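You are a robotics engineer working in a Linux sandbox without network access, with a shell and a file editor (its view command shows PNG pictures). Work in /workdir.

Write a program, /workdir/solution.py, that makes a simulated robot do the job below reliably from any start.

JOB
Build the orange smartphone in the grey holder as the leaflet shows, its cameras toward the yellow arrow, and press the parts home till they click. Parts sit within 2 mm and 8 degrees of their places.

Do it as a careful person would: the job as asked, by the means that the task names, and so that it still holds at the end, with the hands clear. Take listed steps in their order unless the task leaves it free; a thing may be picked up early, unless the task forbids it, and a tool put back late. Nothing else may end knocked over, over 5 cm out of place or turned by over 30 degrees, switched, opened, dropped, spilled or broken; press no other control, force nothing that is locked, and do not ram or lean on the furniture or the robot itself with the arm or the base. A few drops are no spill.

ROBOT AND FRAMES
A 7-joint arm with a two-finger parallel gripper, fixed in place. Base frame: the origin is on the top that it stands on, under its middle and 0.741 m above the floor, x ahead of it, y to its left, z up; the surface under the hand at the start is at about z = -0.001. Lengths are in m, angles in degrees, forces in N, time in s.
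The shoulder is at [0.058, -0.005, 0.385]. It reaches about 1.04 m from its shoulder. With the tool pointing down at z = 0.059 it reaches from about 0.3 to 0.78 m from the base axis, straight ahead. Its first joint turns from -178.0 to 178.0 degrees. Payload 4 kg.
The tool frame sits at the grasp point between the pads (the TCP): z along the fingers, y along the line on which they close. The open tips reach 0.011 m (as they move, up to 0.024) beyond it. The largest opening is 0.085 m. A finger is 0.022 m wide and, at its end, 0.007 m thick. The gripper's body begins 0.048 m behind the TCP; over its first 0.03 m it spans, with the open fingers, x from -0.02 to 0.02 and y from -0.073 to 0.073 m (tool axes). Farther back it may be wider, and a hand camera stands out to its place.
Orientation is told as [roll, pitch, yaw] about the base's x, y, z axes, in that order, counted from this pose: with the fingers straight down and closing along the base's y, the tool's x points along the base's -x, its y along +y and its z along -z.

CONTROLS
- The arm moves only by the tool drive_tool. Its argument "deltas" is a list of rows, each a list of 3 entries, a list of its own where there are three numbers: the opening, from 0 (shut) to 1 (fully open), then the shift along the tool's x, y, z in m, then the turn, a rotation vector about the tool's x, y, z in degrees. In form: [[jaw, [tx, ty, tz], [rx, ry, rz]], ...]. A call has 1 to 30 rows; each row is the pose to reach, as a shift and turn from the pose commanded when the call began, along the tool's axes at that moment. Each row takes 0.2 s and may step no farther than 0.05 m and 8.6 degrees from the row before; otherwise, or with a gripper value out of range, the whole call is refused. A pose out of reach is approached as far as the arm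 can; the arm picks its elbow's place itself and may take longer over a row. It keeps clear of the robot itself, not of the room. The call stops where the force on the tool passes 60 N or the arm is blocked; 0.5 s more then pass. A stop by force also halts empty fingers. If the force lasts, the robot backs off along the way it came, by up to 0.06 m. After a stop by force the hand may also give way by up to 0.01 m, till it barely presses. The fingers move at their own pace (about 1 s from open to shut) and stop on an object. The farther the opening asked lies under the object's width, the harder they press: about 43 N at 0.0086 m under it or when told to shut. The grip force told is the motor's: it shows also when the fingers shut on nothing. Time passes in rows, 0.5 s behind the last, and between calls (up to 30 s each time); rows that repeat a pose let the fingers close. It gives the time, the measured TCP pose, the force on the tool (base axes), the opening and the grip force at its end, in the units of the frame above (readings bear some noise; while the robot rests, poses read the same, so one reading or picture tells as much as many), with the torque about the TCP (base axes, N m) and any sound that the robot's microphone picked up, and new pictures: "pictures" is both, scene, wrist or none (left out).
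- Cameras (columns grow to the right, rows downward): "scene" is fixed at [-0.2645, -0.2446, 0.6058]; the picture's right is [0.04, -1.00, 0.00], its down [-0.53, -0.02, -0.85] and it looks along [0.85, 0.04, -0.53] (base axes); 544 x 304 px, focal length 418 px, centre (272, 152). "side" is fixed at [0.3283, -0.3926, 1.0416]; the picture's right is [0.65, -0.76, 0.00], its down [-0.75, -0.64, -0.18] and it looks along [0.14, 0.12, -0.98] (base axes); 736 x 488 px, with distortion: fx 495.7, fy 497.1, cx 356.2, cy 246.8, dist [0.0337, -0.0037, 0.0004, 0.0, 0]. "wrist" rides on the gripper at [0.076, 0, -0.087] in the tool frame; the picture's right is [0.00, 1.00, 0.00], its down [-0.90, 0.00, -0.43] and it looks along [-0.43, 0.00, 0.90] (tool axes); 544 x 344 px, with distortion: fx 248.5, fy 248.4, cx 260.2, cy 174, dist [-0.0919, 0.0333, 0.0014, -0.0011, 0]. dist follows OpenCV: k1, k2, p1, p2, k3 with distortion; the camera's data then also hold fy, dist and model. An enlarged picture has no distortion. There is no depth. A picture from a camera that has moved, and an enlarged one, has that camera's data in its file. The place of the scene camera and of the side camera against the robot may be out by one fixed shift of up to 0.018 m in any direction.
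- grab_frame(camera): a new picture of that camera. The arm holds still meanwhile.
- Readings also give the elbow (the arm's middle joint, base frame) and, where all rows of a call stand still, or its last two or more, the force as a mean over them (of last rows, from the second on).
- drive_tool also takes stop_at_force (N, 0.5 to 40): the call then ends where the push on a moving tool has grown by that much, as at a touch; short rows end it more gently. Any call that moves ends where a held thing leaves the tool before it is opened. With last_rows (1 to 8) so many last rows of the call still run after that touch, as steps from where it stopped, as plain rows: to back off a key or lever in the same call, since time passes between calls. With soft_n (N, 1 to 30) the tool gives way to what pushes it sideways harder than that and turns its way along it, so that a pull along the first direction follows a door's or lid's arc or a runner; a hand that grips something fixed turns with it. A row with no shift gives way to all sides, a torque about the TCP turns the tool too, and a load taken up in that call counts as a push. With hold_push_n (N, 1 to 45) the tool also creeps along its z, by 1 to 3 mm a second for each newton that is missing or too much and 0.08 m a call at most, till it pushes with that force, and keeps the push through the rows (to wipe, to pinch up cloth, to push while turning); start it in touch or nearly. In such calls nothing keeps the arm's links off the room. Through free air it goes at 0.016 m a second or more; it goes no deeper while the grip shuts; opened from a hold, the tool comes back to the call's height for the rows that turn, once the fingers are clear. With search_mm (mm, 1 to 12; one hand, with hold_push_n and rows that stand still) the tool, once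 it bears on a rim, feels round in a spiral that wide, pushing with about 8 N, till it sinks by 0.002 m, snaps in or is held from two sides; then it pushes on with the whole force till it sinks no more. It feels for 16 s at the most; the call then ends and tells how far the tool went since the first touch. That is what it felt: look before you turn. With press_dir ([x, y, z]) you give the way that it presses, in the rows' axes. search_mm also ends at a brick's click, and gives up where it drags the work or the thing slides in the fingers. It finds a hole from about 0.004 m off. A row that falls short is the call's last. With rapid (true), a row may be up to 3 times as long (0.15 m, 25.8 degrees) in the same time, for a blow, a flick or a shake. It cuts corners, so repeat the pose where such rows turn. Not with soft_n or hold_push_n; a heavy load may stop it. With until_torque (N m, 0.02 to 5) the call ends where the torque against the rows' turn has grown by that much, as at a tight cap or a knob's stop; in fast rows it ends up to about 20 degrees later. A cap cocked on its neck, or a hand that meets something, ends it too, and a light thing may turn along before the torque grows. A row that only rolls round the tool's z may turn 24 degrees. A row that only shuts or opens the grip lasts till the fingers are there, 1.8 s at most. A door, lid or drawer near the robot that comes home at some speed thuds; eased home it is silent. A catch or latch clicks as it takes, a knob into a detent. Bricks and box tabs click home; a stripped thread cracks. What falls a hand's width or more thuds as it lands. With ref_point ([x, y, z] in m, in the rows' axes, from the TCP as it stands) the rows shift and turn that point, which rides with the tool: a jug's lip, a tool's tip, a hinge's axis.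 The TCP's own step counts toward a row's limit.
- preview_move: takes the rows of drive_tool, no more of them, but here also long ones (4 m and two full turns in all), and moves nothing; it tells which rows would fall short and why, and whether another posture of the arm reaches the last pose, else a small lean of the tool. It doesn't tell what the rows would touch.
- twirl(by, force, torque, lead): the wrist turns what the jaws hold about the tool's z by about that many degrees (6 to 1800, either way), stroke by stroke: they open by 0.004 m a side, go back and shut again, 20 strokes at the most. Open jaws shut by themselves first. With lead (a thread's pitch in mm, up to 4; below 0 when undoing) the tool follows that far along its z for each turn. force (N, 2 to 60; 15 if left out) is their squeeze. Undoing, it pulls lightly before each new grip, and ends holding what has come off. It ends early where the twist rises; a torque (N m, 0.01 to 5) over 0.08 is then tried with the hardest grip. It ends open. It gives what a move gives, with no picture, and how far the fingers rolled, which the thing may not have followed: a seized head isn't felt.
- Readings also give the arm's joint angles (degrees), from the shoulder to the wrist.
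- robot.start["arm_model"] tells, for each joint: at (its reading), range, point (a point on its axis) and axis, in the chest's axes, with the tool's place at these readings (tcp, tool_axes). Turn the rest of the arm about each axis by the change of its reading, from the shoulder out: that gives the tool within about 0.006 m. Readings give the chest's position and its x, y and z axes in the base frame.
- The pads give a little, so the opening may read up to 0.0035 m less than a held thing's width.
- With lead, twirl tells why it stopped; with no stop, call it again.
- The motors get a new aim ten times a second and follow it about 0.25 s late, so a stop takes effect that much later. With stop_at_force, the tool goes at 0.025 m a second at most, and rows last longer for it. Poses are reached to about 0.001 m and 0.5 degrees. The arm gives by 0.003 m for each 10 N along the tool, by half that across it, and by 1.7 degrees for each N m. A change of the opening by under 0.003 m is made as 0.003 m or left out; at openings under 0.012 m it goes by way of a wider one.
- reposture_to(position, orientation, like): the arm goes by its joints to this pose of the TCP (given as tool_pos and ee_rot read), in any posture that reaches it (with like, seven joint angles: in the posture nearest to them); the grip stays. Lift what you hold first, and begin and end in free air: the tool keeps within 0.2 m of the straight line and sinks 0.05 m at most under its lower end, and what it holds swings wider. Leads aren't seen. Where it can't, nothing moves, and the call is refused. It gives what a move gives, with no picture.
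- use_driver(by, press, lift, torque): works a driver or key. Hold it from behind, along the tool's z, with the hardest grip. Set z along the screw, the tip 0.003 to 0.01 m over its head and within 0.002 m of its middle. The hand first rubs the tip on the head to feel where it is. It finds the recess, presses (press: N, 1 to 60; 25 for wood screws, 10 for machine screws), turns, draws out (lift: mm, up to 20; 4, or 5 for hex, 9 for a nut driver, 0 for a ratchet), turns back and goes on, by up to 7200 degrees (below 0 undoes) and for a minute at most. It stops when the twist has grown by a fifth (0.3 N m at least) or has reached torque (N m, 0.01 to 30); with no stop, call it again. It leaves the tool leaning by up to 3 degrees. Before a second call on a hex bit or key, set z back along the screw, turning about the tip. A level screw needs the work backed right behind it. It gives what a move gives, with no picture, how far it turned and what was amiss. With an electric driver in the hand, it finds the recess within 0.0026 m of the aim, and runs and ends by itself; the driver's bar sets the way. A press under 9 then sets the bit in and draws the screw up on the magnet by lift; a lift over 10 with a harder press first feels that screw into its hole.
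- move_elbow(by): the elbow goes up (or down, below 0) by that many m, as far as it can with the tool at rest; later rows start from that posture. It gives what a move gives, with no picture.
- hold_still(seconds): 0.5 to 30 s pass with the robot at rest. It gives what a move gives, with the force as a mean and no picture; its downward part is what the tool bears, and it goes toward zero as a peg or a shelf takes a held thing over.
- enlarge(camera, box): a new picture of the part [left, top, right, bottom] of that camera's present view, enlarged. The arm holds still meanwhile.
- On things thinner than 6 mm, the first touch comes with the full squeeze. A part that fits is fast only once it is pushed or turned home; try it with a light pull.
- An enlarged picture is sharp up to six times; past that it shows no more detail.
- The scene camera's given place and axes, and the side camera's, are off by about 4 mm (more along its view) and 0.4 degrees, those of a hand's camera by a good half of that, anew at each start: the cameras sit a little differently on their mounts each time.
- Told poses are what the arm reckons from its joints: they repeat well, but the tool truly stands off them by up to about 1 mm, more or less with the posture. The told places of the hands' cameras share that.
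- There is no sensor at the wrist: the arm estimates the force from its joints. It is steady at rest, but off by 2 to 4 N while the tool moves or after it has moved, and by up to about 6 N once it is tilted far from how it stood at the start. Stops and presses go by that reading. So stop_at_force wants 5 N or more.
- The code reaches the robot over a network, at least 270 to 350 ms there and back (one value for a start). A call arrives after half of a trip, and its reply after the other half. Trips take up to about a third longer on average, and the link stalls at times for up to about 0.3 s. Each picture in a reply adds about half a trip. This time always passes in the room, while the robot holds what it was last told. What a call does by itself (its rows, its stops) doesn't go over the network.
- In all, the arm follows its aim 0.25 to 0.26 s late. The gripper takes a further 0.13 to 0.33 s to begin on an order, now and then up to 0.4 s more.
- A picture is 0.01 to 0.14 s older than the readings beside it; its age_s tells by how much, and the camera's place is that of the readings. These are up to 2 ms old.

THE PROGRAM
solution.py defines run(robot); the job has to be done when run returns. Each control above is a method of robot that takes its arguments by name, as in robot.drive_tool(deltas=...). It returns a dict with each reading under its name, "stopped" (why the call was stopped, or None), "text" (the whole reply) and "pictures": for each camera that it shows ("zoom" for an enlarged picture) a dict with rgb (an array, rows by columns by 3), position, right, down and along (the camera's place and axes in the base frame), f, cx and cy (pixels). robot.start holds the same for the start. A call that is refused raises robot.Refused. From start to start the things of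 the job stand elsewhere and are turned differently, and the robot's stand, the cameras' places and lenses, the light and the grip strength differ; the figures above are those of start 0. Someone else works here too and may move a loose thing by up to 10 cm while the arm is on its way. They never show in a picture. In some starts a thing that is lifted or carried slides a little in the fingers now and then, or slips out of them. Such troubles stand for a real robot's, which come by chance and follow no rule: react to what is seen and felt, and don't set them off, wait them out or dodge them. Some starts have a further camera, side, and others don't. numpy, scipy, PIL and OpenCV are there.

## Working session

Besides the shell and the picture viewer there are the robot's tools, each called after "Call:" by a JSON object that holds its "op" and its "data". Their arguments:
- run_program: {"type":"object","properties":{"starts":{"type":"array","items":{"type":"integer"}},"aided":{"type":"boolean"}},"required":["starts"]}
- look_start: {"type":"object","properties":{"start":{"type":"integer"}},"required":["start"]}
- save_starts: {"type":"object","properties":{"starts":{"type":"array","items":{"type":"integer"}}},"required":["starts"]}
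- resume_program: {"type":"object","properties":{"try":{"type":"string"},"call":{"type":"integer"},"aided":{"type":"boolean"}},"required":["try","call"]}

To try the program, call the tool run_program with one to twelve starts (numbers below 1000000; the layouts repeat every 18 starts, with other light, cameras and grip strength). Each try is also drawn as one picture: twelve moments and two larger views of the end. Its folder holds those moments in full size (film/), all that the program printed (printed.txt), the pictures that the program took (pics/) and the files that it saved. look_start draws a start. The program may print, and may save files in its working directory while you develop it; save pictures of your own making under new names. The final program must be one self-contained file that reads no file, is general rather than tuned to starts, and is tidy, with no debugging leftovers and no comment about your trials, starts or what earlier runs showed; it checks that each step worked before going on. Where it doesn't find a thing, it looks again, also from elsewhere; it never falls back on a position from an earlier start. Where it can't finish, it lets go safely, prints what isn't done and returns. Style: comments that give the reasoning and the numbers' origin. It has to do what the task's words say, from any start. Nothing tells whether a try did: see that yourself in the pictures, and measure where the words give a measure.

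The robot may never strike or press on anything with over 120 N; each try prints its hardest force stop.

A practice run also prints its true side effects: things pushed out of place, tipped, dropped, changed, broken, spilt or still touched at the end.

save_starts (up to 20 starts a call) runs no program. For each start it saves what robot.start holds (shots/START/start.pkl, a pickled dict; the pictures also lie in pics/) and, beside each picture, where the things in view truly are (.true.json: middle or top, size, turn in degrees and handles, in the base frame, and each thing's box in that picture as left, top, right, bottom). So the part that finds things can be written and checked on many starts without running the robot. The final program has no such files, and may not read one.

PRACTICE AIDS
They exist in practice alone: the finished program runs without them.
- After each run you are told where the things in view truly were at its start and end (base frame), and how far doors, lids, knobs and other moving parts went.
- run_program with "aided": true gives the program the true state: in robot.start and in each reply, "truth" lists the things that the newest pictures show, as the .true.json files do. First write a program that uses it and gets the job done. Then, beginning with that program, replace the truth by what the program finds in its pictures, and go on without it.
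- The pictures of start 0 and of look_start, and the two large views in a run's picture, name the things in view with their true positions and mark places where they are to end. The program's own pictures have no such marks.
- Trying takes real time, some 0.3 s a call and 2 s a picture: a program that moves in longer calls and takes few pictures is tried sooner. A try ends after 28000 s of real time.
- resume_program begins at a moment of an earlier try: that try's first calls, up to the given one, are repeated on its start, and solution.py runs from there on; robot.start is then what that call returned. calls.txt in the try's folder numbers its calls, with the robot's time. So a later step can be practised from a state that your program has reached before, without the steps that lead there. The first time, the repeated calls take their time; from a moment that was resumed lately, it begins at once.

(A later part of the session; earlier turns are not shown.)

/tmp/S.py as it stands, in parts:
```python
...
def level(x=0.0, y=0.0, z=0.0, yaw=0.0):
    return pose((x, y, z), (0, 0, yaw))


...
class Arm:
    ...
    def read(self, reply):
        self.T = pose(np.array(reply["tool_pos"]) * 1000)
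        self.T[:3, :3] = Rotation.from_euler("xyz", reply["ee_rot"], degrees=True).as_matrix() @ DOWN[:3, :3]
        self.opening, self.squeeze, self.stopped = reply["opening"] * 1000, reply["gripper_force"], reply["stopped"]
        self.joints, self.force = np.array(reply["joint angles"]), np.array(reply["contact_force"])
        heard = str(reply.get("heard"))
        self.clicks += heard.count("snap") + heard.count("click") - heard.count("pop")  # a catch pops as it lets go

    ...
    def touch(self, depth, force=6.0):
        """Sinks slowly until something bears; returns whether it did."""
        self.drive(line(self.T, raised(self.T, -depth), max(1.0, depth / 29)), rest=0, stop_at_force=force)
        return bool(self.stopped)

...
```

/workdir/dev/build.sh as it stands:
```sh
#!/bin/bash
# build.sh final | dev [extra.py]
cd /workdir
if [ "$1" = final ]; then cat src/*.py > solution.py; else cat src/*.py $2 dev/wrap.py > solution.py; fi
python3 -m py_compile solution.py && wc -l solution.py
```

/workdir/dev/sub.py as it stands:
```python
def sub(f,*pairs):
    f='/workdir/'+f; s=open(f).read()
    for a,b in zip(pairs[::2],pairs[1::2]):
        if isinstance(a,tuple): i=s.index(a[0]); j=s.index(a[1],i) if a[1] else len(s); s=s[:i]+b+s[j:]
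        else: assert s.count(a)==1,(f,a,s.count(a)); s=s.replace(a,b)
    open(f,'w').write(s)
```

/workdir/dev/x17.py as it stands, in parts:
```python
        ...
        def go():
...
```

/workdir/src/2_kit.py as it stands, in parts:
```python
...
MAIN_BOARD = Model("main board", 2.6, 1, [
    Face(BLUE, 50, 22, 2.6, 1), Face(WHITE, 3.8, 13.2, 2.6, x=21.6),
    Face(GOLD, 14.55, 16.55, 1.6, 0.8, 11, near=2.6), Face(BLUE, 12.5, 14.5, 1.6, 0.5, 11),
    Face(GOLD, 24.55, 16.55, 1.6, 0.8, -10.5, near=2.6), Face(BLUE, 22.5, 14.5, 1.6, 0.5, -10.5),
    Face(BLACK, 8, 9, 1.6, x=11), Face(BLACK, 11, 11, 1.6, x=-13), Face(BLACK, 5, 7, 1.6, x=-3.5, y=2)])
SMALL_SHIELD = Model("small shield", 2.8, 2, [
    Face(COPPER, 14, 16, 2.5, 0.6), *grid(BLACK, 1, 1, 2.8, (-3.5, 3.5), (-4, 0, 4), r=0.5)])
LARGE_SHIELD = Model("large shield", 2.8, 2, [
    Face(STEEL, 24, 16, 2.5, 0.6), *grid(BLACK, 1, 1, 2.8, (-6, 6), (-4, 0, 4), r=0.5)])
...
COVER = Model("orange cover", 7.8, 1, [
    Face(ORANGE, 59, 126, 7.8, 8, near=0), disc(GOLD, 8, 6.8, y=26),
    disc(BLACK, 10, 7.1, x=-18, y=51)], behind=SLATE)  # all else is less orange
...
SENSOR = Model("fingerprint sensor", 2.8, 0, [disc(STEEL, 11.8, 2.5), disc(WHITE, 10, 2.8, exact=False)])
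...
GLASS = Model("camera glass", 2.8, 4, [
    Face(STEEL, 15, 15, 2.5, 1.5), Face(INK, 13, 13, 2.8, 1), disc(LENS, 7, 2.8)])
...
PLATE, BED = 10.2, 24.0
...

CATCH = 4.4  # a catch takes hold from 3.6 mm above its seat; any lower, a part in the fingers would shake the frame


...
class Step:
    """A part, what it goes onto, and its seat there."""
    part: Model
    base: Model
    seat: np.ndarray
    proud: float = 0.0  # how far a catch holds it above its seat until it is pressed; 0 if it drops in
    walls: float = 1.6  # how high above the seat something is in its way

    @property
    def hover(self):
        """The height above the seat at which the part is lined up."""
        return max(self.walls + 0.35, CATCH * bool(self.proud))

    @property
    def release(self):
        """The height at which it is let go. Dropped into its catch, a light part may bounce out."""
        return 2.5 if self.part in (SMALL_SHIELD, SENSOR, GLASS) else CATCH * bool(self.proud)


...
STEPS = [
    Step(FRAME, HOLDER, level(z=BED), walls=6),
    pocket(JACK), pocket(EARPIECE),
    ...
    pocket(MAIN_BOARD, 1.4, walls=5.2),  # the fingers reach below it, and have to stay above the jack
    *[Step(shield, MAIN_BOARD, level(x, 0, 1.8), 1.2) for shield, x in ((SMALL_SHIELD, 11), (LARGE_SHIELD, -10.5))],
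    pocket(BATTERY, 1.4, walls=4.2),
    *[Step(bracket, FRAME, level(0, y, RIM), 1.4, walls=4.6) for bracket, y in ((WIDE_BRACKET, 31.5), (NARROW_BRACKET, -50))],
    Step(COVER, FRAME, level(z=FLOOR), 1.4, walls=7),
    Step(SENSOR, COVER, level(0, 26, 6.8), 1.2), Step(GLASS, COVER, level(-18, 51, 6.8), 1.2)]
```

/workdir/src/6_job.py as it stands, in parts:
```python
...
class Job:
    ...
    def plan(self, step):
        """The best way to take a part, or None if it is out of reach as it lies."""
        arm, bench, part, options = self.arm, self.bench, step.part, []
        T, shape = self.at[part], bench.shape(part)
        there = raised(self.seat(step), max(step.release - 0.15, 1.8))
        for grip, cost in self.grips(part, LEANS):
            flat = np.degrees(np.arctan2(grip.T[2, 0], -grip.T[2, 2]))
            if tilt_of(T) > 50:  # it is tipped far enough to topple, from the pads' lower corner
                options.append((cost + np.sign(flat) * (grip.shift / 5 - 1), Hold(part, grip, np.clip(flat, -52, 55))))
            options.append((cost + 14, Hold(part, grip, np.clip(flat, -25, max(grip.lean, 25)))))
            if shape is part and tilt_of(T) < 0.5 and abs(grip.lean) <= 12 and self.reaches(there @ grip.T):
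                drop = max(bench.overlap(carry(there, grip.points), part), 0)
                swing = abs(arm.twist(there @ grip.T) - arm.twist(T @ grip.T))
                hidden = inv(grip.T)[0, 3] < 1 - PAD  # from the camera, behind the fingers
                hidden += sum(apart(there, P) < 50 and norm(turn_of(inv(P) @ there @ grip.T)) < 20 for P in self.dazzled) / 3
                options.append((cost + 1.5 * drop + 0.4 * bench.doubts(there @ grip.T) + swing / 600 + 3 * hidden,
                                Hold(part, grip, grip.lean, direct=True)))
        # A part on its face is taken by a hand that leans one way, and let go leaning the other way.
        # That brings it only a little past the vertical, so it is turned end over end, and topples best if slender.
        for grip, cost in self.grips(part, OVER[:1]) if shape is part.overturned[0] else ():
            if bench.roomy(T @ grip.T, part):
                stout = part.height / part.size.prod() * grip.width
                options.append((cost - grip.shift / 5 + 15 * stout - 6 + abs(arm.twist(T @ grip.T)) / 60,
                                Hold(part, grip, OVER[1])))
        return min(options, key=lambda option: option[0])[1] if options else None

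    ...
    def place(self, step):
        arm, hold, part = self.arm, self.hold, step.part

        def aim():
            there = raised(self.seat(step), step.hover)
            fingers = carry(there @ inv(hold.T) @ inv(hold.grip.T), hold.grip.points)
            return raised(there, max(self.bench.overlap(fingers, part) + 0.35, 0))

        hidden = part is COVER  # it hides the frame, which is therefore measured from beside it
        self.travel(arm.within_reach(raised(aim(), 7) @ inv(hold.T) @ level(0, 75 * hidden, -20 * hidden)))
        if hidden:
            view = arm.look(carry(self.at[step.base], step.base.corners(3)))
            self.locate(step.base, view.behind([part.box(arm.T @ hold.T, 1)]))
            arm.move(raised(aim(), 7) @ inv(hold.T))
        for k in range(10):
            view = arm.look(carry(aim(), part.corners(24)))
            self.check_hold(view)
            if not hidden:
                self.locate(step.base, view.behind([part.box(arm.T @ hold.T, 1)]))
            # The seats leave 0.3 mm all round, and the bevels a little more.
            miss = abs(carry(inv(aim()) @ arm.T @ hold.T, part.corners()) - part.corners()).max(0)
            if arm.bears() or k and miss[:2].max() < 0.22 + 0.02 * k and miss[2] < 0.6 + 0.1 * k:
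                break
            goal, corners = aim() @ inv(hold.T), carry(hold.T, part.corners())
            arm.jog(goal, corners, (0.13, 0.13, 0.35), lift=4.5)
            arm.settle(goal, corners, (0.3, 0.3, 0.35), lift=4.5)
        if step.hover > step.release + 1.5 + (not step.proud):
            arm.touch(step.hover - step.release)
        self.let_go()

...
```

```bash
cd /workdir && cat src/4_arm.py; cat dev/x17.py
```

```text
# ------------------------------------------------------------------- the arm

OPEN, PAD = 85.0, 11.0  # the widest opening, and half a finger's width
SWEEP = 360.0  # the TCP's height for a change of posture, in which the hand may swing 200 mm wide and 50 mm down


def fingertip(opening):
    """How far the tips reach beyond the TCP; they swing on links 57.5 mm long, and give when pressed together."""
    return np.sqrt(57.5 ** 2 - (opening / 2 - 5.5) ** 2) - 33.4 - 0.3 * (opening < 1)


def line(A, B, step=40.0, turn=8.0):
    """Poses from A (left out) to B, one for each row."""
    shift, turning = B[:3, 3] - A[:3, 3], turn_of(inv(A) @ B)
    n = int(max(norm(shift) / step, norm(turning) / turn)) + 1
    return [pose(shift * k / n) @ A @ pose(turn=turning * k / n) for k in range(1, n + 1)]


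def raised(T, by):
    return level(z=by) @ T


class Arm:
    """Moves the tool and takes pictures with the wrist camera."""

    def __init__(self, robot):
        self.robot, self.jaw, self.clicks = robot, OPEN, 0
        start = robot.start
        self.read(start)
        self.lens = start["pictures"]["wrist"]
        self.mount, self.gains = inv(self.T) @ told_pose(self.lens), white_balance(self.lens["rgb"])
        joints = (np.array(start["arm_model"]["point"]) @ start["chest axes"] + start["chest position"]) * 1000
        self.shoulder = np.append(joints[0, :2], joints[1, 2])
        self.links = norm(np.diff([joints[1], joints[3], joints[5], self.T[:3, 3]], axis=0), axis=1)
        upper, fore, _ = self.links
        # The wrist's distance from the shoulder with the elbow almost folded, and almost straight.
        bends = np.radians([start["arm_model"]["range"][3][1] - 1, 16])
        self.spans = np.sqrt(upper ** 2 + fore ** 2 + 2 * upper * fore * np.cos(bends))

    def read(self, reply):
        self.T = pose(np.array(reply["tool_pos"]) * 1000)
        self.T[:3, :3] = Rotation.from_euler("xyz", reply["ee_rot"], degrees=True).as_matrix() @ DOWN[:3, :3]
        self.opening, self.squeeze, self.stopped = reply["opening"] * 1000, reply["gripper_force"], reply["stopped"]
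        self.joints, self.force = np.array(reply["joint angles"]), np.array(reply["contact_force"])
        heard = str(reply.get("heard"))
        self.clicks += heard.count("snap") + heard.count("click") - heard.count("pop")  # a catch pops as it lets go

    def command(self, control, may_stop=False, **arguments):
        try:
            self.read(getattr(self.robot, control)(**arguments))
        except self.robot.Refused as refusal:
            raise Trouble(f"the robot refused: {refusal}") from refusal
        if self.stopped and not may_stop:
            raise Trouble(f"the arm {self.stopped}")

    def holds(self):
        return self.opening > 0.6 and self.squeeze > 8

    def bears(self):
        return self.force[2] > 9  # the estimate may be off by 6 N

    def wrist(self, T):
        return carry(T, (0, 0, -self.links[2])) - self.shoulder

    def heading(self, T):
        """The yaw at which the last joint is in the middle of its range (the camera faces outward)."""
        x, y, _ = self.wrist(T)
        return np.degrees(np.arctan2(y, x)) + 180

    def twist(self, T):
        return wrap(yaw_of(T) - self.heading(T))

    def leeway(self, T):
        """How far a pose is within reach. At any height, the wrist also has to stay clear of the arm's column."""
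        wrist = self.wrist(T)
        return min(norm(wrist[:2]) - self.spans[0], self.spans[1] - norm(wrist))

    def bend(self, T):
        """How far the wrist is bent in a pose, with the elbow up."""
        (upper, fore, _), wrist = self.links, self.wrist(T)
        span = norm(wrist)
        slope = np.arcsin(wrist[2] / span) - np.arccos(min((span ** 2 + fore ** 2 - upper ** 2) / (2 * span * fore), 1))
        return np.degrees(np.arccos(np.append(wrist[:2] / norm(wrist[:2]) * np.cos(slope), np.sin(slope)) @ T[:3, 2]))

    def within_reach(self, T):
        wrist = self.wrist(T)
        radius = np.clip(norm(wrist[:2]), self.spans[0], np.sqrt(self.spans[1] ** 2 - wrist[2] ** 2))
        return level(*wrist[:2] * (radius / norm(wrist[:2]) - 1)) @ T

    def upright(self, x, y, z, twist=0.0):
        return level(x, y, z, self.heading(level(x, y) @ DOWN) + twist) @ DOWN

    def drive(self, poses, rest=3, **options):
        """Rows count from the measured pose, so that a call that fell short does not mislead the next.

        The arm lags behind its aim, so the last pose is held for `rest` more rows before it is read.
        """
        steps = [inv(self.T) @ T for T in poses + poses[-1:] * rest]
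        rows = [[self.jaw / OPEN, (S[:3, 3] / 1000).tolist(), turn_of(S).tolist()] for S in steps]
        self.command("drive_tool", bool(options), deltas=rows, **options)

    def is_at(self, T, slack):
        miss = inv(self.T) @ T
        return norm(miss[:3, 3]) < slack and norm(turn_of(miss)) < slack / 2

    def follow(self, poses):
        """Drives along a path through free air; returns whether the arm kept to it."""
        for k in range(0, len(poses), 25):
            path = [self.T] + line(self.T, poses[k], 48, 8.5) + poses[k + 1:k + 25]
            self.drive(path[1:])
            if norm(self.force) > 13:  # twice what the estimate may be off by
                back = path[np.argmin([norm((T - self.T)[:3, 3]) for T in path[1:]])::-1][:4]
                self.drive(line(self.T, back[0]) + back[1:])
                raise Trouble("the hand met something")
            if not self.is_at(path[-1], 12):
                return False
        return True

    def move(self, T, step=40.0):
        for _ in range(3):
            self.follow(line(self.T, T, step))
            if self.is_at(T, 2.5):
                return
        raise Trouble("the arm does not get to its aim")

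    def rise(self, by):
        self.drive(line(self.T, raised(self.T, by), 10))

    def grip(self, opening):
        self.jaw = float(np.clip(opening, 0, OPEN))
        self.drive([self.T], rest=0)

    def travel(self, goal, height):
        """Goes up, across at `height` and down to the goal, turning the way that the last joint allows."""
        A, B = (self.within_reach(raised(T, max(height - T[2, 3], 0))) for T in (self.T, goal))
        wound = self.joints[4] + self.joints[6]
        twist = wound + wrap(self.twist(A) - wound)
        turning = self.heading(B) - self.heading(A) + self.twist(B) - twist
        leans = [turn_of(level(yaw=-yaw_of(T)) @ T @ DOWN) for T in (A, B)]
        change = leans[1] - leans[0]
        way = np.linspace(0, 1, int(max(apart(A, B) / 30, (abs(turning) + min(norm(change), 15)) / 8)) + 2)
        shares = [(t, t) for t in way]
        if norm(change) > 15:  # a leaning hand sweeps wide, so the way is made at the least lean
            least = np.clip(-leans[0] @ change / (change @ change), 0, 1)
            lean = np.linspace(0, 1, int(norm(change) / 6) + 2)
            shares = [(0, s) for s in lean[lean < least]] + [(t, least) for t in way] + [(1, s) for s in lean[lean > least]]
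        across = [self.within_reach(level(*A[:3, 3] * (1 - t) + B[:3, 3] * t, yaw_of(A) + turning * t)
                                    @ pose(turn=leans[0] * (1 - s) + leans[1] * s) @ DOWN) for t, s in shares]
        path = [T for ends in zip([self.T, A] + across, [A] + across) for T in line(*ends, turn=8.4)]
        # The elbow and the wrist drift round over many moves; they are put back while the hand is empty.
        if not self.follow(path) or not self.holds() and (abs(self.joints[2]) > 40 or abs(self.joints[4]) > 100):
            self.reposture(self.within_reach(raised(B, SWEEP - B[2, 3])))
        if not self.is_at(goal, 2.5):
            self.move(goal)

    def reposture(self, T):
        if self.T[2, 3] < T[2, 3] - 5:
            self.follow(line(self.T, self.within_reach(raised(self.T, T[2, 3] - self.T[2, 3]))))
        angles = Rotation.from_matrix((T @ DOWN)[:3, :3]).as_euler("xyz", degrees=True)
        with contextlib.suppress(self.robot.Refused):  # the posture that the arm has may still do
            self.read(self.robot.reposture_to(position=(T[:3, 3] / 1000).tolist(), orientation=angles.tolist(),
                                              like=[self.heading(T) - 180, 45, 0, 95, 0, 40, self.twist(T)]))

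    def jog(self, goal, points, slack, lift=0.0):
        """One try at bringing points that ride with the tool within `slack` (x, y, z) of their goal.

        The arm ignores steps under a millimetre, and after a larger one it lands some 0.25 mm long
        or short. So it rises by `lift`, steps to and fro along each axis that is still off,
        and comes back. Returns whether it had to.
        """
        here = carry(self.T, points)
        misses = carry(goal, points) - here
        move, middle = misses.mean(0), here.mean(0)
        off = abs(move) > slack
        askew = (abs(misses - move) > np.maximum(slack, 0.2)).any()
        if not (askew or off.any()):
            return False
        move *= off * np.where(abs(move) > 0.9, 1, 0.7)  # small misses are partly chance
        there = pose(middle + move, askew * 0.8 * turn_of(goal @ inv(self.T))) @ pose(-middle) @ self.T
        if askew or off[:2].any():
            over = raised(there, lift)
            aside = pose(1.6 * off) @ over @ level(yaw=1.2 * askew)
            path = [over] * bool(lift) + line(raised(self.T, lift), aside) + [aside, over, over]
        else:
            path = [raised(there, 1.6)] * 2
        self.drive(path + [there])
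        return True

    def settle(self, goal, points, slack, lift=0.0):
        """Jogs until the goal is met, the hand bears on something, or what it holds gives way."""
        opening = self.opening
        for k in range(12):
            if self.bears() or self.opening < opening - 2 or not self.jog(goal, points, np.multiply(slack, 1 + k / 10), lift):
                return

    def touch(self, depth, force=6.0):
        """Sinks slowly until something bears; returns whether it did."""
        self.drive(line(self.T, raised(self.T, -depth), max(1.0, depth / 29)), rest=0, stop_at_force=force)
        return bool(self.stopped)

    def fingers(self):
        """Boxes round the pads, their backs and their links."""
        half, tip, boxes = self.opening / 2, fingertip(self.opening), []
        for T in (self.T, self.T @ level(yaw=180)):
            boxes += [(T, np.array([-12, half - 0.2, tip - 40]), np.array([12, half + 8, tip + 0.5])),
                      (T, np.array([-9, half + 6, tip - 40]), np.array([9, half + 17, tip - 4])),
                      (T, np.array([-20, max(half - 6, min(half, 9)), -80]), np.array([20, half + 50, tip - 38]))]
        return boxes

    def look(self, points=None):
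        """A picture of the given points, as large as it gets, or of the whole view."""
        camera, size = self.T @ self.mount, np.array(self.lens["rgb"].shape[1::-1])
        low, high = np.zeros(2), size
        if points is not None:
            q = carry(inv(camera), points)
            pixels = (self.lens["cx"], self.lens["cy"]) + self.lens["f"] * q[:, :2] / np.maximum(q[:, 2:], 1)
            low, high = np.clip([pixels.min(0), pixels.max(0)], 0, size)
        extent = size * max(((high - low) / size).max(), 1 / 6)
        corner = np.clip((low + high - extent) / 2, 0, size - extent)
        reply = self.robot.enlarge(camera="wrist", box=[int(v) for v in (*corner, *(corner + extent))])
        return View(reply["pictures"]["zoom"], camera, self.fingers(), self.gains)


_whole = run
def run(robot):
    import os
    n = os.getcwd().split('start')[-1]
    if n not in CFG.get('groups', {}): return _whole(robot)
    name, *args = CFG['groups'][n]
    if name in ('release', 'drag'): STEPS[:] = [x for x in STEPS if any(k in x.part.name for k in args[0] + (args[1] if name == 'drag' else [args[1]]))]
    job = Job(robot); job.prepare()
    name, *args = CFG['groups'][n]
    globals()['x_' + name](job, *args)
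    job.withdraw()

def step_of(name): return next(x for x in STEPS if name in x.part.name)

def x_swing(job):
    step = step_of('cover')
    dbg('RES ======', 'cover', 'call', _N[0])
    for k in range(3):
        if job.attempt(job.pick, step): break
    job.lay_aside()

def x_grip(job, name, variants, rounds):
    """variants: (squeeze, bear, lean)"""
    arm, bench, step = job.arm, job.bench, step_of(name); part = step.part
    job.pick(step); job.lay_aside(); grip0 = arm.grip; res = {}
    for sq, bear in variants * rounds:
        if os.path.exists('/workdir/STOP'): break
        def grip(o):
            if job.hold and o < job.hold.grip.width - 5:
                if bear: arm.rise(-bear)
                o = job.hold.grip.width - sq
            grip0(o)
        arm.grip = grip; job.tried.clear()
        try:
            job.pick(step); o = arm.opening; f = arm.squeeze
            T = arm.T; arm.move(arm.within_reach(T @ level(60))); arm.move(T); arm.drive([arm.T] * 20)
            if job.hold.direct: job.check_hold(arm.look(carry(arm.T @ job.hold.T, part.corners(24))))
            r = 'ok%.0fN%.1f' % (f, (job.hold.T - job.hold.taken)[2, 3]) if arm.holds() else 'lost'
            arm.move(raised(T, -35)); arm.touch(25); job.let_go()
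        except Trouble as t:
            r = f'{_N[0]}!' + ('miss' if 'missed' in str(t) else 'left' if 'left the' in str(t) else str(t)[20:75] if 'limit' in str(t) else str(t)[-20:]); print(t)
            with contextlib.suppress(Trouble): job.recover()
        res.setdefault((sq, bear), []).append(r); dbg('SEQ', sq, bear, r)
    for k, v in res.items(): dbg('TEST', name, k, *v)

def x_plate(job, names, xs):
    arm, bench = job.arm, job.bench
    while not job.built: job.attempt(job.fit_part, STEPS[0])
    rng = np.random.default_rng(int(os.getcwd().split('start')[-1]))
    for name, x in zip(names, itertools.cycle(xs)):
        step = step_of(name); dbg('RES ======', 'DROP ' + name, 'call', _N[0])
        if not job.attempt(job.pick, step): continue
        there = level(*carry(job.at[HOLDER], (x, rng.uniform(-35, 35), 0))[:2], arm.T[2, 3], yaw_of(arm.T) + rng.uniform(-25, 25)) @ DOWN
        job.travel(there); w = job.hold.grip.width
        bench.lose(step.part, arm.T @ job.hold.T); job.hold = None; arm.grip(w + 6)
        for k in range(7):
            job.attempt(job.fit_part, step)
            if step in job.built: break

def x_guide(job, names):
    arm, bench = job.arm, job.bench
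    while not job.built: job.attempt(job.fit_part, STEPS[0])
    let = job.let_go
    for name, heights in names:
        step = step_of(name)
        def let_go():
            T0 = arm.T; seat = job.seat(step); h0 = (T0 @ job.hold.T)[2, 3] - seat[2, 3]; out = []
            for h in heights if apart(T0, seat) < 40 else ():
                base = raised(T0, h - h0); P = []
                arm.drive([raised(base, 2)] * 2 + [base])
                for s in (1, -1, 1, -1):
                    there = pose(seat[:3, 0] * 2.0 * s) @ base; there[2, 3] = arm.T[2, 3]; there[:3, :3] = arm.T[:3, :3]
                    arm.drive(line(arm.T, there, 1)); P.append(carry(inv(seat), tpose(FRAME)[0][:3, 3])[0])
                out.append('%.1f:%.1f' % ((arm.T @ job.hold.T)[2, 3] - seat[2, 3], (P[0] - P[1] + P[2] - P[3]) / 2))
            dbg('TEST', name, *out)
            job.let_go = let; arm.rise(10); job.locate(FRAME, arm.look(carry(job.at[FRAME], FRAME.corners(3)))) if step.part is not COVER and step.base is not COVER else 0; job.place(step)
        job.let_go = let_go
        for k in range(4):
            job.attempt(job.fit_part, step)
            if step in job.built: break

def x_jack(job, names, offsets):
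    arm, bench = job.arm, job.bench
    jack = step_of('jack'); seat0 = jack.seat
    while not job.built: job.attempt(job.fit_part, STEPS[0])
    for dx, dy, yaw in offsets:
        if jack in job.built: job.built.remove(jack)
        jack.seat = level(dx, dy, 0.5) @ seat0 @ level(yaw=yaw)
        ok = job.attempt(lambda: (job.pick(jack), job.place(jack)))
        jack.seat = seat0; dbg('TEST before', dx, dy, yaw, tdev(jack)); job.attempt(job.seat_part, jack); dbg('TEST after', _N[0], jack in job.built, tdev(jack))
        for k in range(5):
            if jack in job.built: break
            job.attempt(job.fit_part, jack)

def x_code(job, name):
    arm, bench = job.arm, job.bench
    exec(open('/workdir/dev/' + name).read(), dict(globals(), job=job, arm=arm, bench=bench))

def toss(job, step, rng, where=None):
    """takes a part and lets it fall tilted somewhere"""
    global LEANS
    arm, bench, part = job.arm, job.bench, step.part
    keep = LEANS; LEANS = [35, 30, 25, 16, 0]
    try: job.pick(step)
    finally: LEANS = keep
    where = where or rng.choice(['plate', 'holder', 'near', 'near', 'home'])
    home = arm.T[:3, 3].copy()
    for k in range(400):
        p = {'plate': lambda: carry(job.at[HOLDER], (rng.choice([-40, 40]), rng.uniform(-80, 80), 0)),
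             'holder': lambda: carry(job.at[HOLDER], (rng.uniform(-30, 30), rng.uniform(-80, 80), 0)),
             'near': lambda: carry(job.at[HOLDER], (rng.uniform(-150, 150), rng.uniform(-150, 80), 0)),
             'home': lambda: home + (*rng.uniform(-40, 40, 2), 0)}[where if k < 300 else 'near']()
        H = arm.upright(*p[:2], bench.table + (42 if apart(level(*p), job.at[HOLDER]) < 130 else 26) + part.size.max() / 3, rng.uniform(-120, 120)) @ DOWN @ Grip(0, np.eye(4), 0, rng.uniform(-50, -25), 0).T
        if job.reaches(H) and bench.roomy(H, None): break
    arm.travel(H, bench.table + CARRY + 15)
    T = arm.T @ job.hold.T; arm.grip(job.hold.grip.width + 12); job.hold = None; bench.lose(part, T); arm.rise(30)
    return T

def x_data(job, names):
    arm, bench, rng = job.arm, job.bench, np.random.default_rng()
    job.attempt(job.fit_part, STEPS[0]); index = []
    for name in names:
        if os.path.exists('/workdir/STOP'): break
        step = step_of(name); part = step.part
        dbg('RES ======', part.name, 'call', _N[0])
        try:
            T = toss(job, step, rng)
            bench.oversee(T[:3, 3]); P = tpose(part)[0]; dbg('TRUE', TRUTH[tname(part)], 'from', show(T))
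            arm.look(carry(P, part.corners(16))); ns = [_N[0]]
            for tw in rng.uniform(-120, -20), rng.uniform(20, 120):
                arm.jaw = 45; job.travel(arm.within_reach(arm.upright(*P[:2, 3], bench.table + CARRY, tw))) if apart(P, T) < 60 else None
                arm.look(carry(P, part.corners(16))); ns.append(_N[0])
            index.append((part.name, ns, TRUTH[tname(part)], T, {m.name: T for m, T in job.at.items()}, {m.name: b for m, b in bench.stands.items()})); pickle.dump(index, open('index.pk', 'wb'))
        except Trouble as t:
            print(t)
            with contextlib.suppress(Trouble): job.recover()

def until_built(job, name, tries=12):
    step = step_of(name)
    for k in range(tries):
        if step in job.built: return True
        job.attempt(job.fit_part, step)
    return step in job.built

def x_nudge(job, pre, name, count):
    global BEAR
    for n in pre: until_built(job, n)
    step = step_of(name); seat0 = step.seat; rng = np.random.default_rng()
    def put():
        job.pick(step)
        if not job.hold.direct: job.lay_aside(); raise Trouble('aside')
        job.place(step)
    for j in range(count):
        if os.path.exists('/workdir/STOP'): break
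        dbg('RES ======', step.part.name, 'call', _N[0])
        a, r = rng.uniform(0, 7), rng.uniform(2.8, 5); BEAR = (1.5, 3.0)[j % 2]
        step.seat = level(r * np.cos(a), r * np.sin(a)) @ seat0 @ level(yaw=rng.uniform(-8, 8))
        tries = next((k for k in range(10) if job.attempt(put)), 'fail'); step.seat = seat0; out = []; n0 = _N[0]
        try:
            for k in range(5):
                m, c, _ = job.inspect(step); d = inv(job.seat(step)) @ job.at[step.part]; out.append('(%.1f,%.1f,%.0f|%.1f)' % (*d[:2, 3], yaw_of(d), m))
                if m < 0.8 and (c < 1 or not step.part.folds) or k == 4: break
                job.nudge(step, wiggle=k > 0)
        except Trouble as t: out.append(str(t)); job.attempt(lambda: 0)
        dbg('TEST', name, n0, 'tries', tries, 'bear', BEAR, *out)
        if tries == 'fail': break

def x_toss(job, pre, names, where=None):
    rng = np.random.default_rng()
    for n in pre: until_built(job, n)
    for name in names:
        if os.path.exists('/workdir/STOP'): break
        step = step_of(name); dbg('RES ======', 'TOSS ' + step.part.name, 'call', _N[0]); n0 = _N[0]
        if where == 'side':
            def side():
                global LEANS
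                keep = LEANS; LEANS = [45, 40, 35, 30]
                try: job.pick(step)
                finally: LEANS = keep
                job.hold.release = job.hold.grip.lean - 88; job.lay_aside(); job.bench.lose(step.part, job.at[step.part])
            job.attempt(side)
        else: job.attempt(toss, job, step, rng, where)
        ok = until_built(job, name, 14); dbg('TEST', name, n0, _N[0] - n0, 'ok' if ok else 'FAILED')
        if not ok: STEPS[:] = [x for x in STEPS if x is not step and x.base is not step.part]

def x_release(job, pre, name, variants):
    arm, bench = job.arm, job.bench
    for n in pre: until_built(job, n)
    step = step_of(name); part = step.part; home = None; clicks = arm.clicks
    class S(Step):
        release = property(lambda s: V[0])
    step.__class__ = S; let = job.let_go; info = []
    def let_go():
        hold = job.hold
        if len(V) > 1: arm.drive(line(arm.T, raised(arm.T, V[1] - V[0]), 1))
        d = inv(job.seat(step)) @ arm.T @ hold.T; info.append('at(%.2f,%.2f,%.1f,%.1f|t%.1f)' % (*d[:3, 3], yaw_of(d), tilt_of(d)))
        job.at[part], job.hold = arm.T @ hold.T, None
        arm.grip(hold.grip.width + 2 * PLAY - 1)
        v = arm.look(carry(job.seat(step), part.corners(24))); s = _spot(v, part, raised(job.seat(step), step.proud), 8, 25, FLAT)
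        d = inv(job.seat(step)) @ s[0].T if s and s[0].score > .3 else None
        info.append('open%d(%.1f,%.1f,%.0f)' % (v.n, *d[:2, 3], yaw_of(d)) if d is not None else 'open%d(X)' % v.n)
        arm.drive(line(arm.T, raised(arm.T, hold.grip.side + 9), 10))
    for V in itertools.cycle(variants):
        if os.path.exists('/workdir/STOP') or arm.clicks != clicks: break
        dbg('RES ======', part.name, 'call', _N[0]); del info[:]
        def take():
            job.pick(step)
            if not job.hold.direct: job.lay_aside(); raise Trouble('aside')
        def back():
            take(); hand = home @ inv(job.hold.T)
            job.travel(raised(hand, 5)); arm.touch(9); job.let_go()
        if home is not None and not any(job.attempt(back) for k in range(6)): break
        def put():
            nonlocal home
            take()
            if home is None: home = bench.stands[part][0]
            job.let_go = let_go
            try: job.place(step)
            finally: job.let_go = let
            F = job.at[step.base if step.base is COVER else FRAME]
            try:
                job.inspect(step); d = inv(job.seat(step)) @ job.at[part]; info.append('end(%.1f,%.1f,%.0f) %s base%.1f' % (*d[:2, 3], yaw_of(d), 'OFF' if norm(d[:2, 3]) > 1.2 else 'ok', apart(F, job.at[step.base if step.base is COVER else FRAME])))
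            except Trouble as t: info.append('end(X) OFF'); raise
        job.attempt(put)
        if info: dbg('TEST', name, V, *info)

def x_drag(job, pre, names, spots):
    global BEAR
    arm, bench = job.arm, job.bench
    for n in pre: until_built(job, n)
    for name, at in zip(names, itertools.cycle(spots)):
        if os.path.exists('/workdir/STOP'): break
        step = step_of(name); part = step.part; dbg('RES ======', part.name, 'call', _N[0])
        def go():
            global BEAR
            job.pick(step)
            if at is None: job.lay_aside()
            else:
                P = job.at[HOLDER] @ level(at[0], at[1], 13, at[2]); job.travel(P @ inv(job.hold.T)); job.let_go()
            for BEAR in (1.5, 3.0, 1.5):
                job.travel(arm.within_reach(job.above(arm.upright(*job.at[part][:3, 3])))); bench.examine(part); A, t = tpose(part); n0 = _N[0]
                feel = job.feel; z = []
                job.feel = lambda *a: z.append((feel(*a), arm.T)) or z[0][0]
                try: job.drag_out(part)
                finally: job.feel = feel
                aim = bench.last[part]; stop = arm.T; bench.oversee(aim[:3, 3]); arm.look(carry(aim, part.corners(30))); arm.look(carry(A, part.corners(30))); B = tpose(part)[0]
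                dbg('TEST', name, n0, 'bear', BEAR, 'at', carry(inv(job.at[HOLDER]), A[:3, 3]).round(0), t, 'felt %.1f' % (z[0][1][2, 3] - fingertip(0) - bench.table), 'finger', (z[0][1] - A)[:2, 3].round(0), 'aim', (aim - A)[:2, 3].round(0), 'went', (stop - z[0][1])[:2, 3].round(0), 'got', (B - A)[:2, 3].round(0))
                bench.note(part, part, B)
            job.pick(step); job.lay_aside()
        job.attempt(go)
```

```bash
cd /workdir && grep -n "release\|hover" src/*.py | grep -v "hold.release" ; python3 - <<'E'
exec(open('dev/sub.py').read())
sub('src/2_kit.py',
'''    walls: float = 1.6  # how high above the seat something is in its way
''','''    walls: float = 1.6  # how high above the seat something is in its way
    sink: float = 0.0  # how far it is lowered once it is lined up
''',
'''
    @property
    def release(self):
        """The height at which it is let go. Dropped into its catch, a light part may bounce out."""
        return 2.5 if self.part in (SMALL_SHIELD, SENSOR, GLASS) else CATCH * bool(self.proud)
''','',
'''CATCH = 4.4  # a catch takes hold from 3.6 mm above its seat; any lower, a part in the fingers would shake the frame
''','''CATCH = 4.4  # a catch takes hold from 3.6 mm above its seat; lining a part up any lower would shake the frame
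GENTLY = 1.9  # the lightest parts are lowered so far into their catches; dropped, they may bounce out
''',
'level(z=BED), walls=6)','level(z=BED), walls=6, sink=6.35)',
'''    *[Step(shield, MAIN_BOARD, level(x, 0, 1.8), 1.2) for shield, x in ((SMALL_SHIELD, 11), (LARGE_SHIELD, -10.5))],
''','''    Step(SMALL_SHIELD, MAIN_BOARD, level(11, 0, 1.8), 1.2, sink=GENTLY), Step(LARGE_SHIELD, MAIN_BOARD, level(-10.5, 0, 1.8), 1.2),
''',
'1.4, walls=7),','1.4, walls=7, sink=2.95),',
'''    Step(SENSOR, COVER, level(0, 26, 6.8), 1.2), Step(GLASS, COVER, level(-18, 51, 6.8), 1.2)]
''','''    *[Step(part, COVER, level(x, y, 6.8), 1.2, sink=GENTLY) for part, x, y in ((SENSOR, 0, 26), (GLASS, -18, 51))]]
''')
sub('src/6_job.py','max(step.release - 0.15, 1.8)','max(step.hover - step.sink - 0.15, 1.8)',
'''        if step.hover > step.release + 1.5 + (not step.proud):
            arm.touch(step.hover - step.release)
''','''        if step.sink:
            arm.touch(step.sink)
''')
E
grep -n "release\|hover" src/*.py | grep -v "hold.release"; echo '{"tries":16,"real":2900,"calls":1600}' > dev/cfg.json; dev/build.sh dev; rm -rf runs/084*/{state,pics,v} runs/085*/{state,pics,v}; du -sh runs; rm -f STOP
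```

```text
src/2_kit.py:212:    def hover(self):
src/2_kit.py:217:    def release(self):
src/6_job.py:59:    release: float  # the hand's lean if the part is laid aside
src/6_job.py:172:        there = raised(self.seat(step), max(step.release - 0.15, 1.8))
src/6_job.py:433:            there = raised(self.seat(step), step.hover)
src/6_job.py:455:        if step.hover > step.release + 1.5 + (not step.proud):
src/6_job.py:456:            arm.touch(step.hover - step.release)
src/2_kit.py:214:    def hover(self):
src/6_job.py:59:    release: float  # the hand's lean if the part is laid aside
src/6_job.py:172:        there = raised(self.seat(step), max(step.hover - step.sink - 0.15, 1.8))
src/6_job.py:433:            there = raised(self.seat(step), step.hover)
1978 solution.py
1.4G	runs
```

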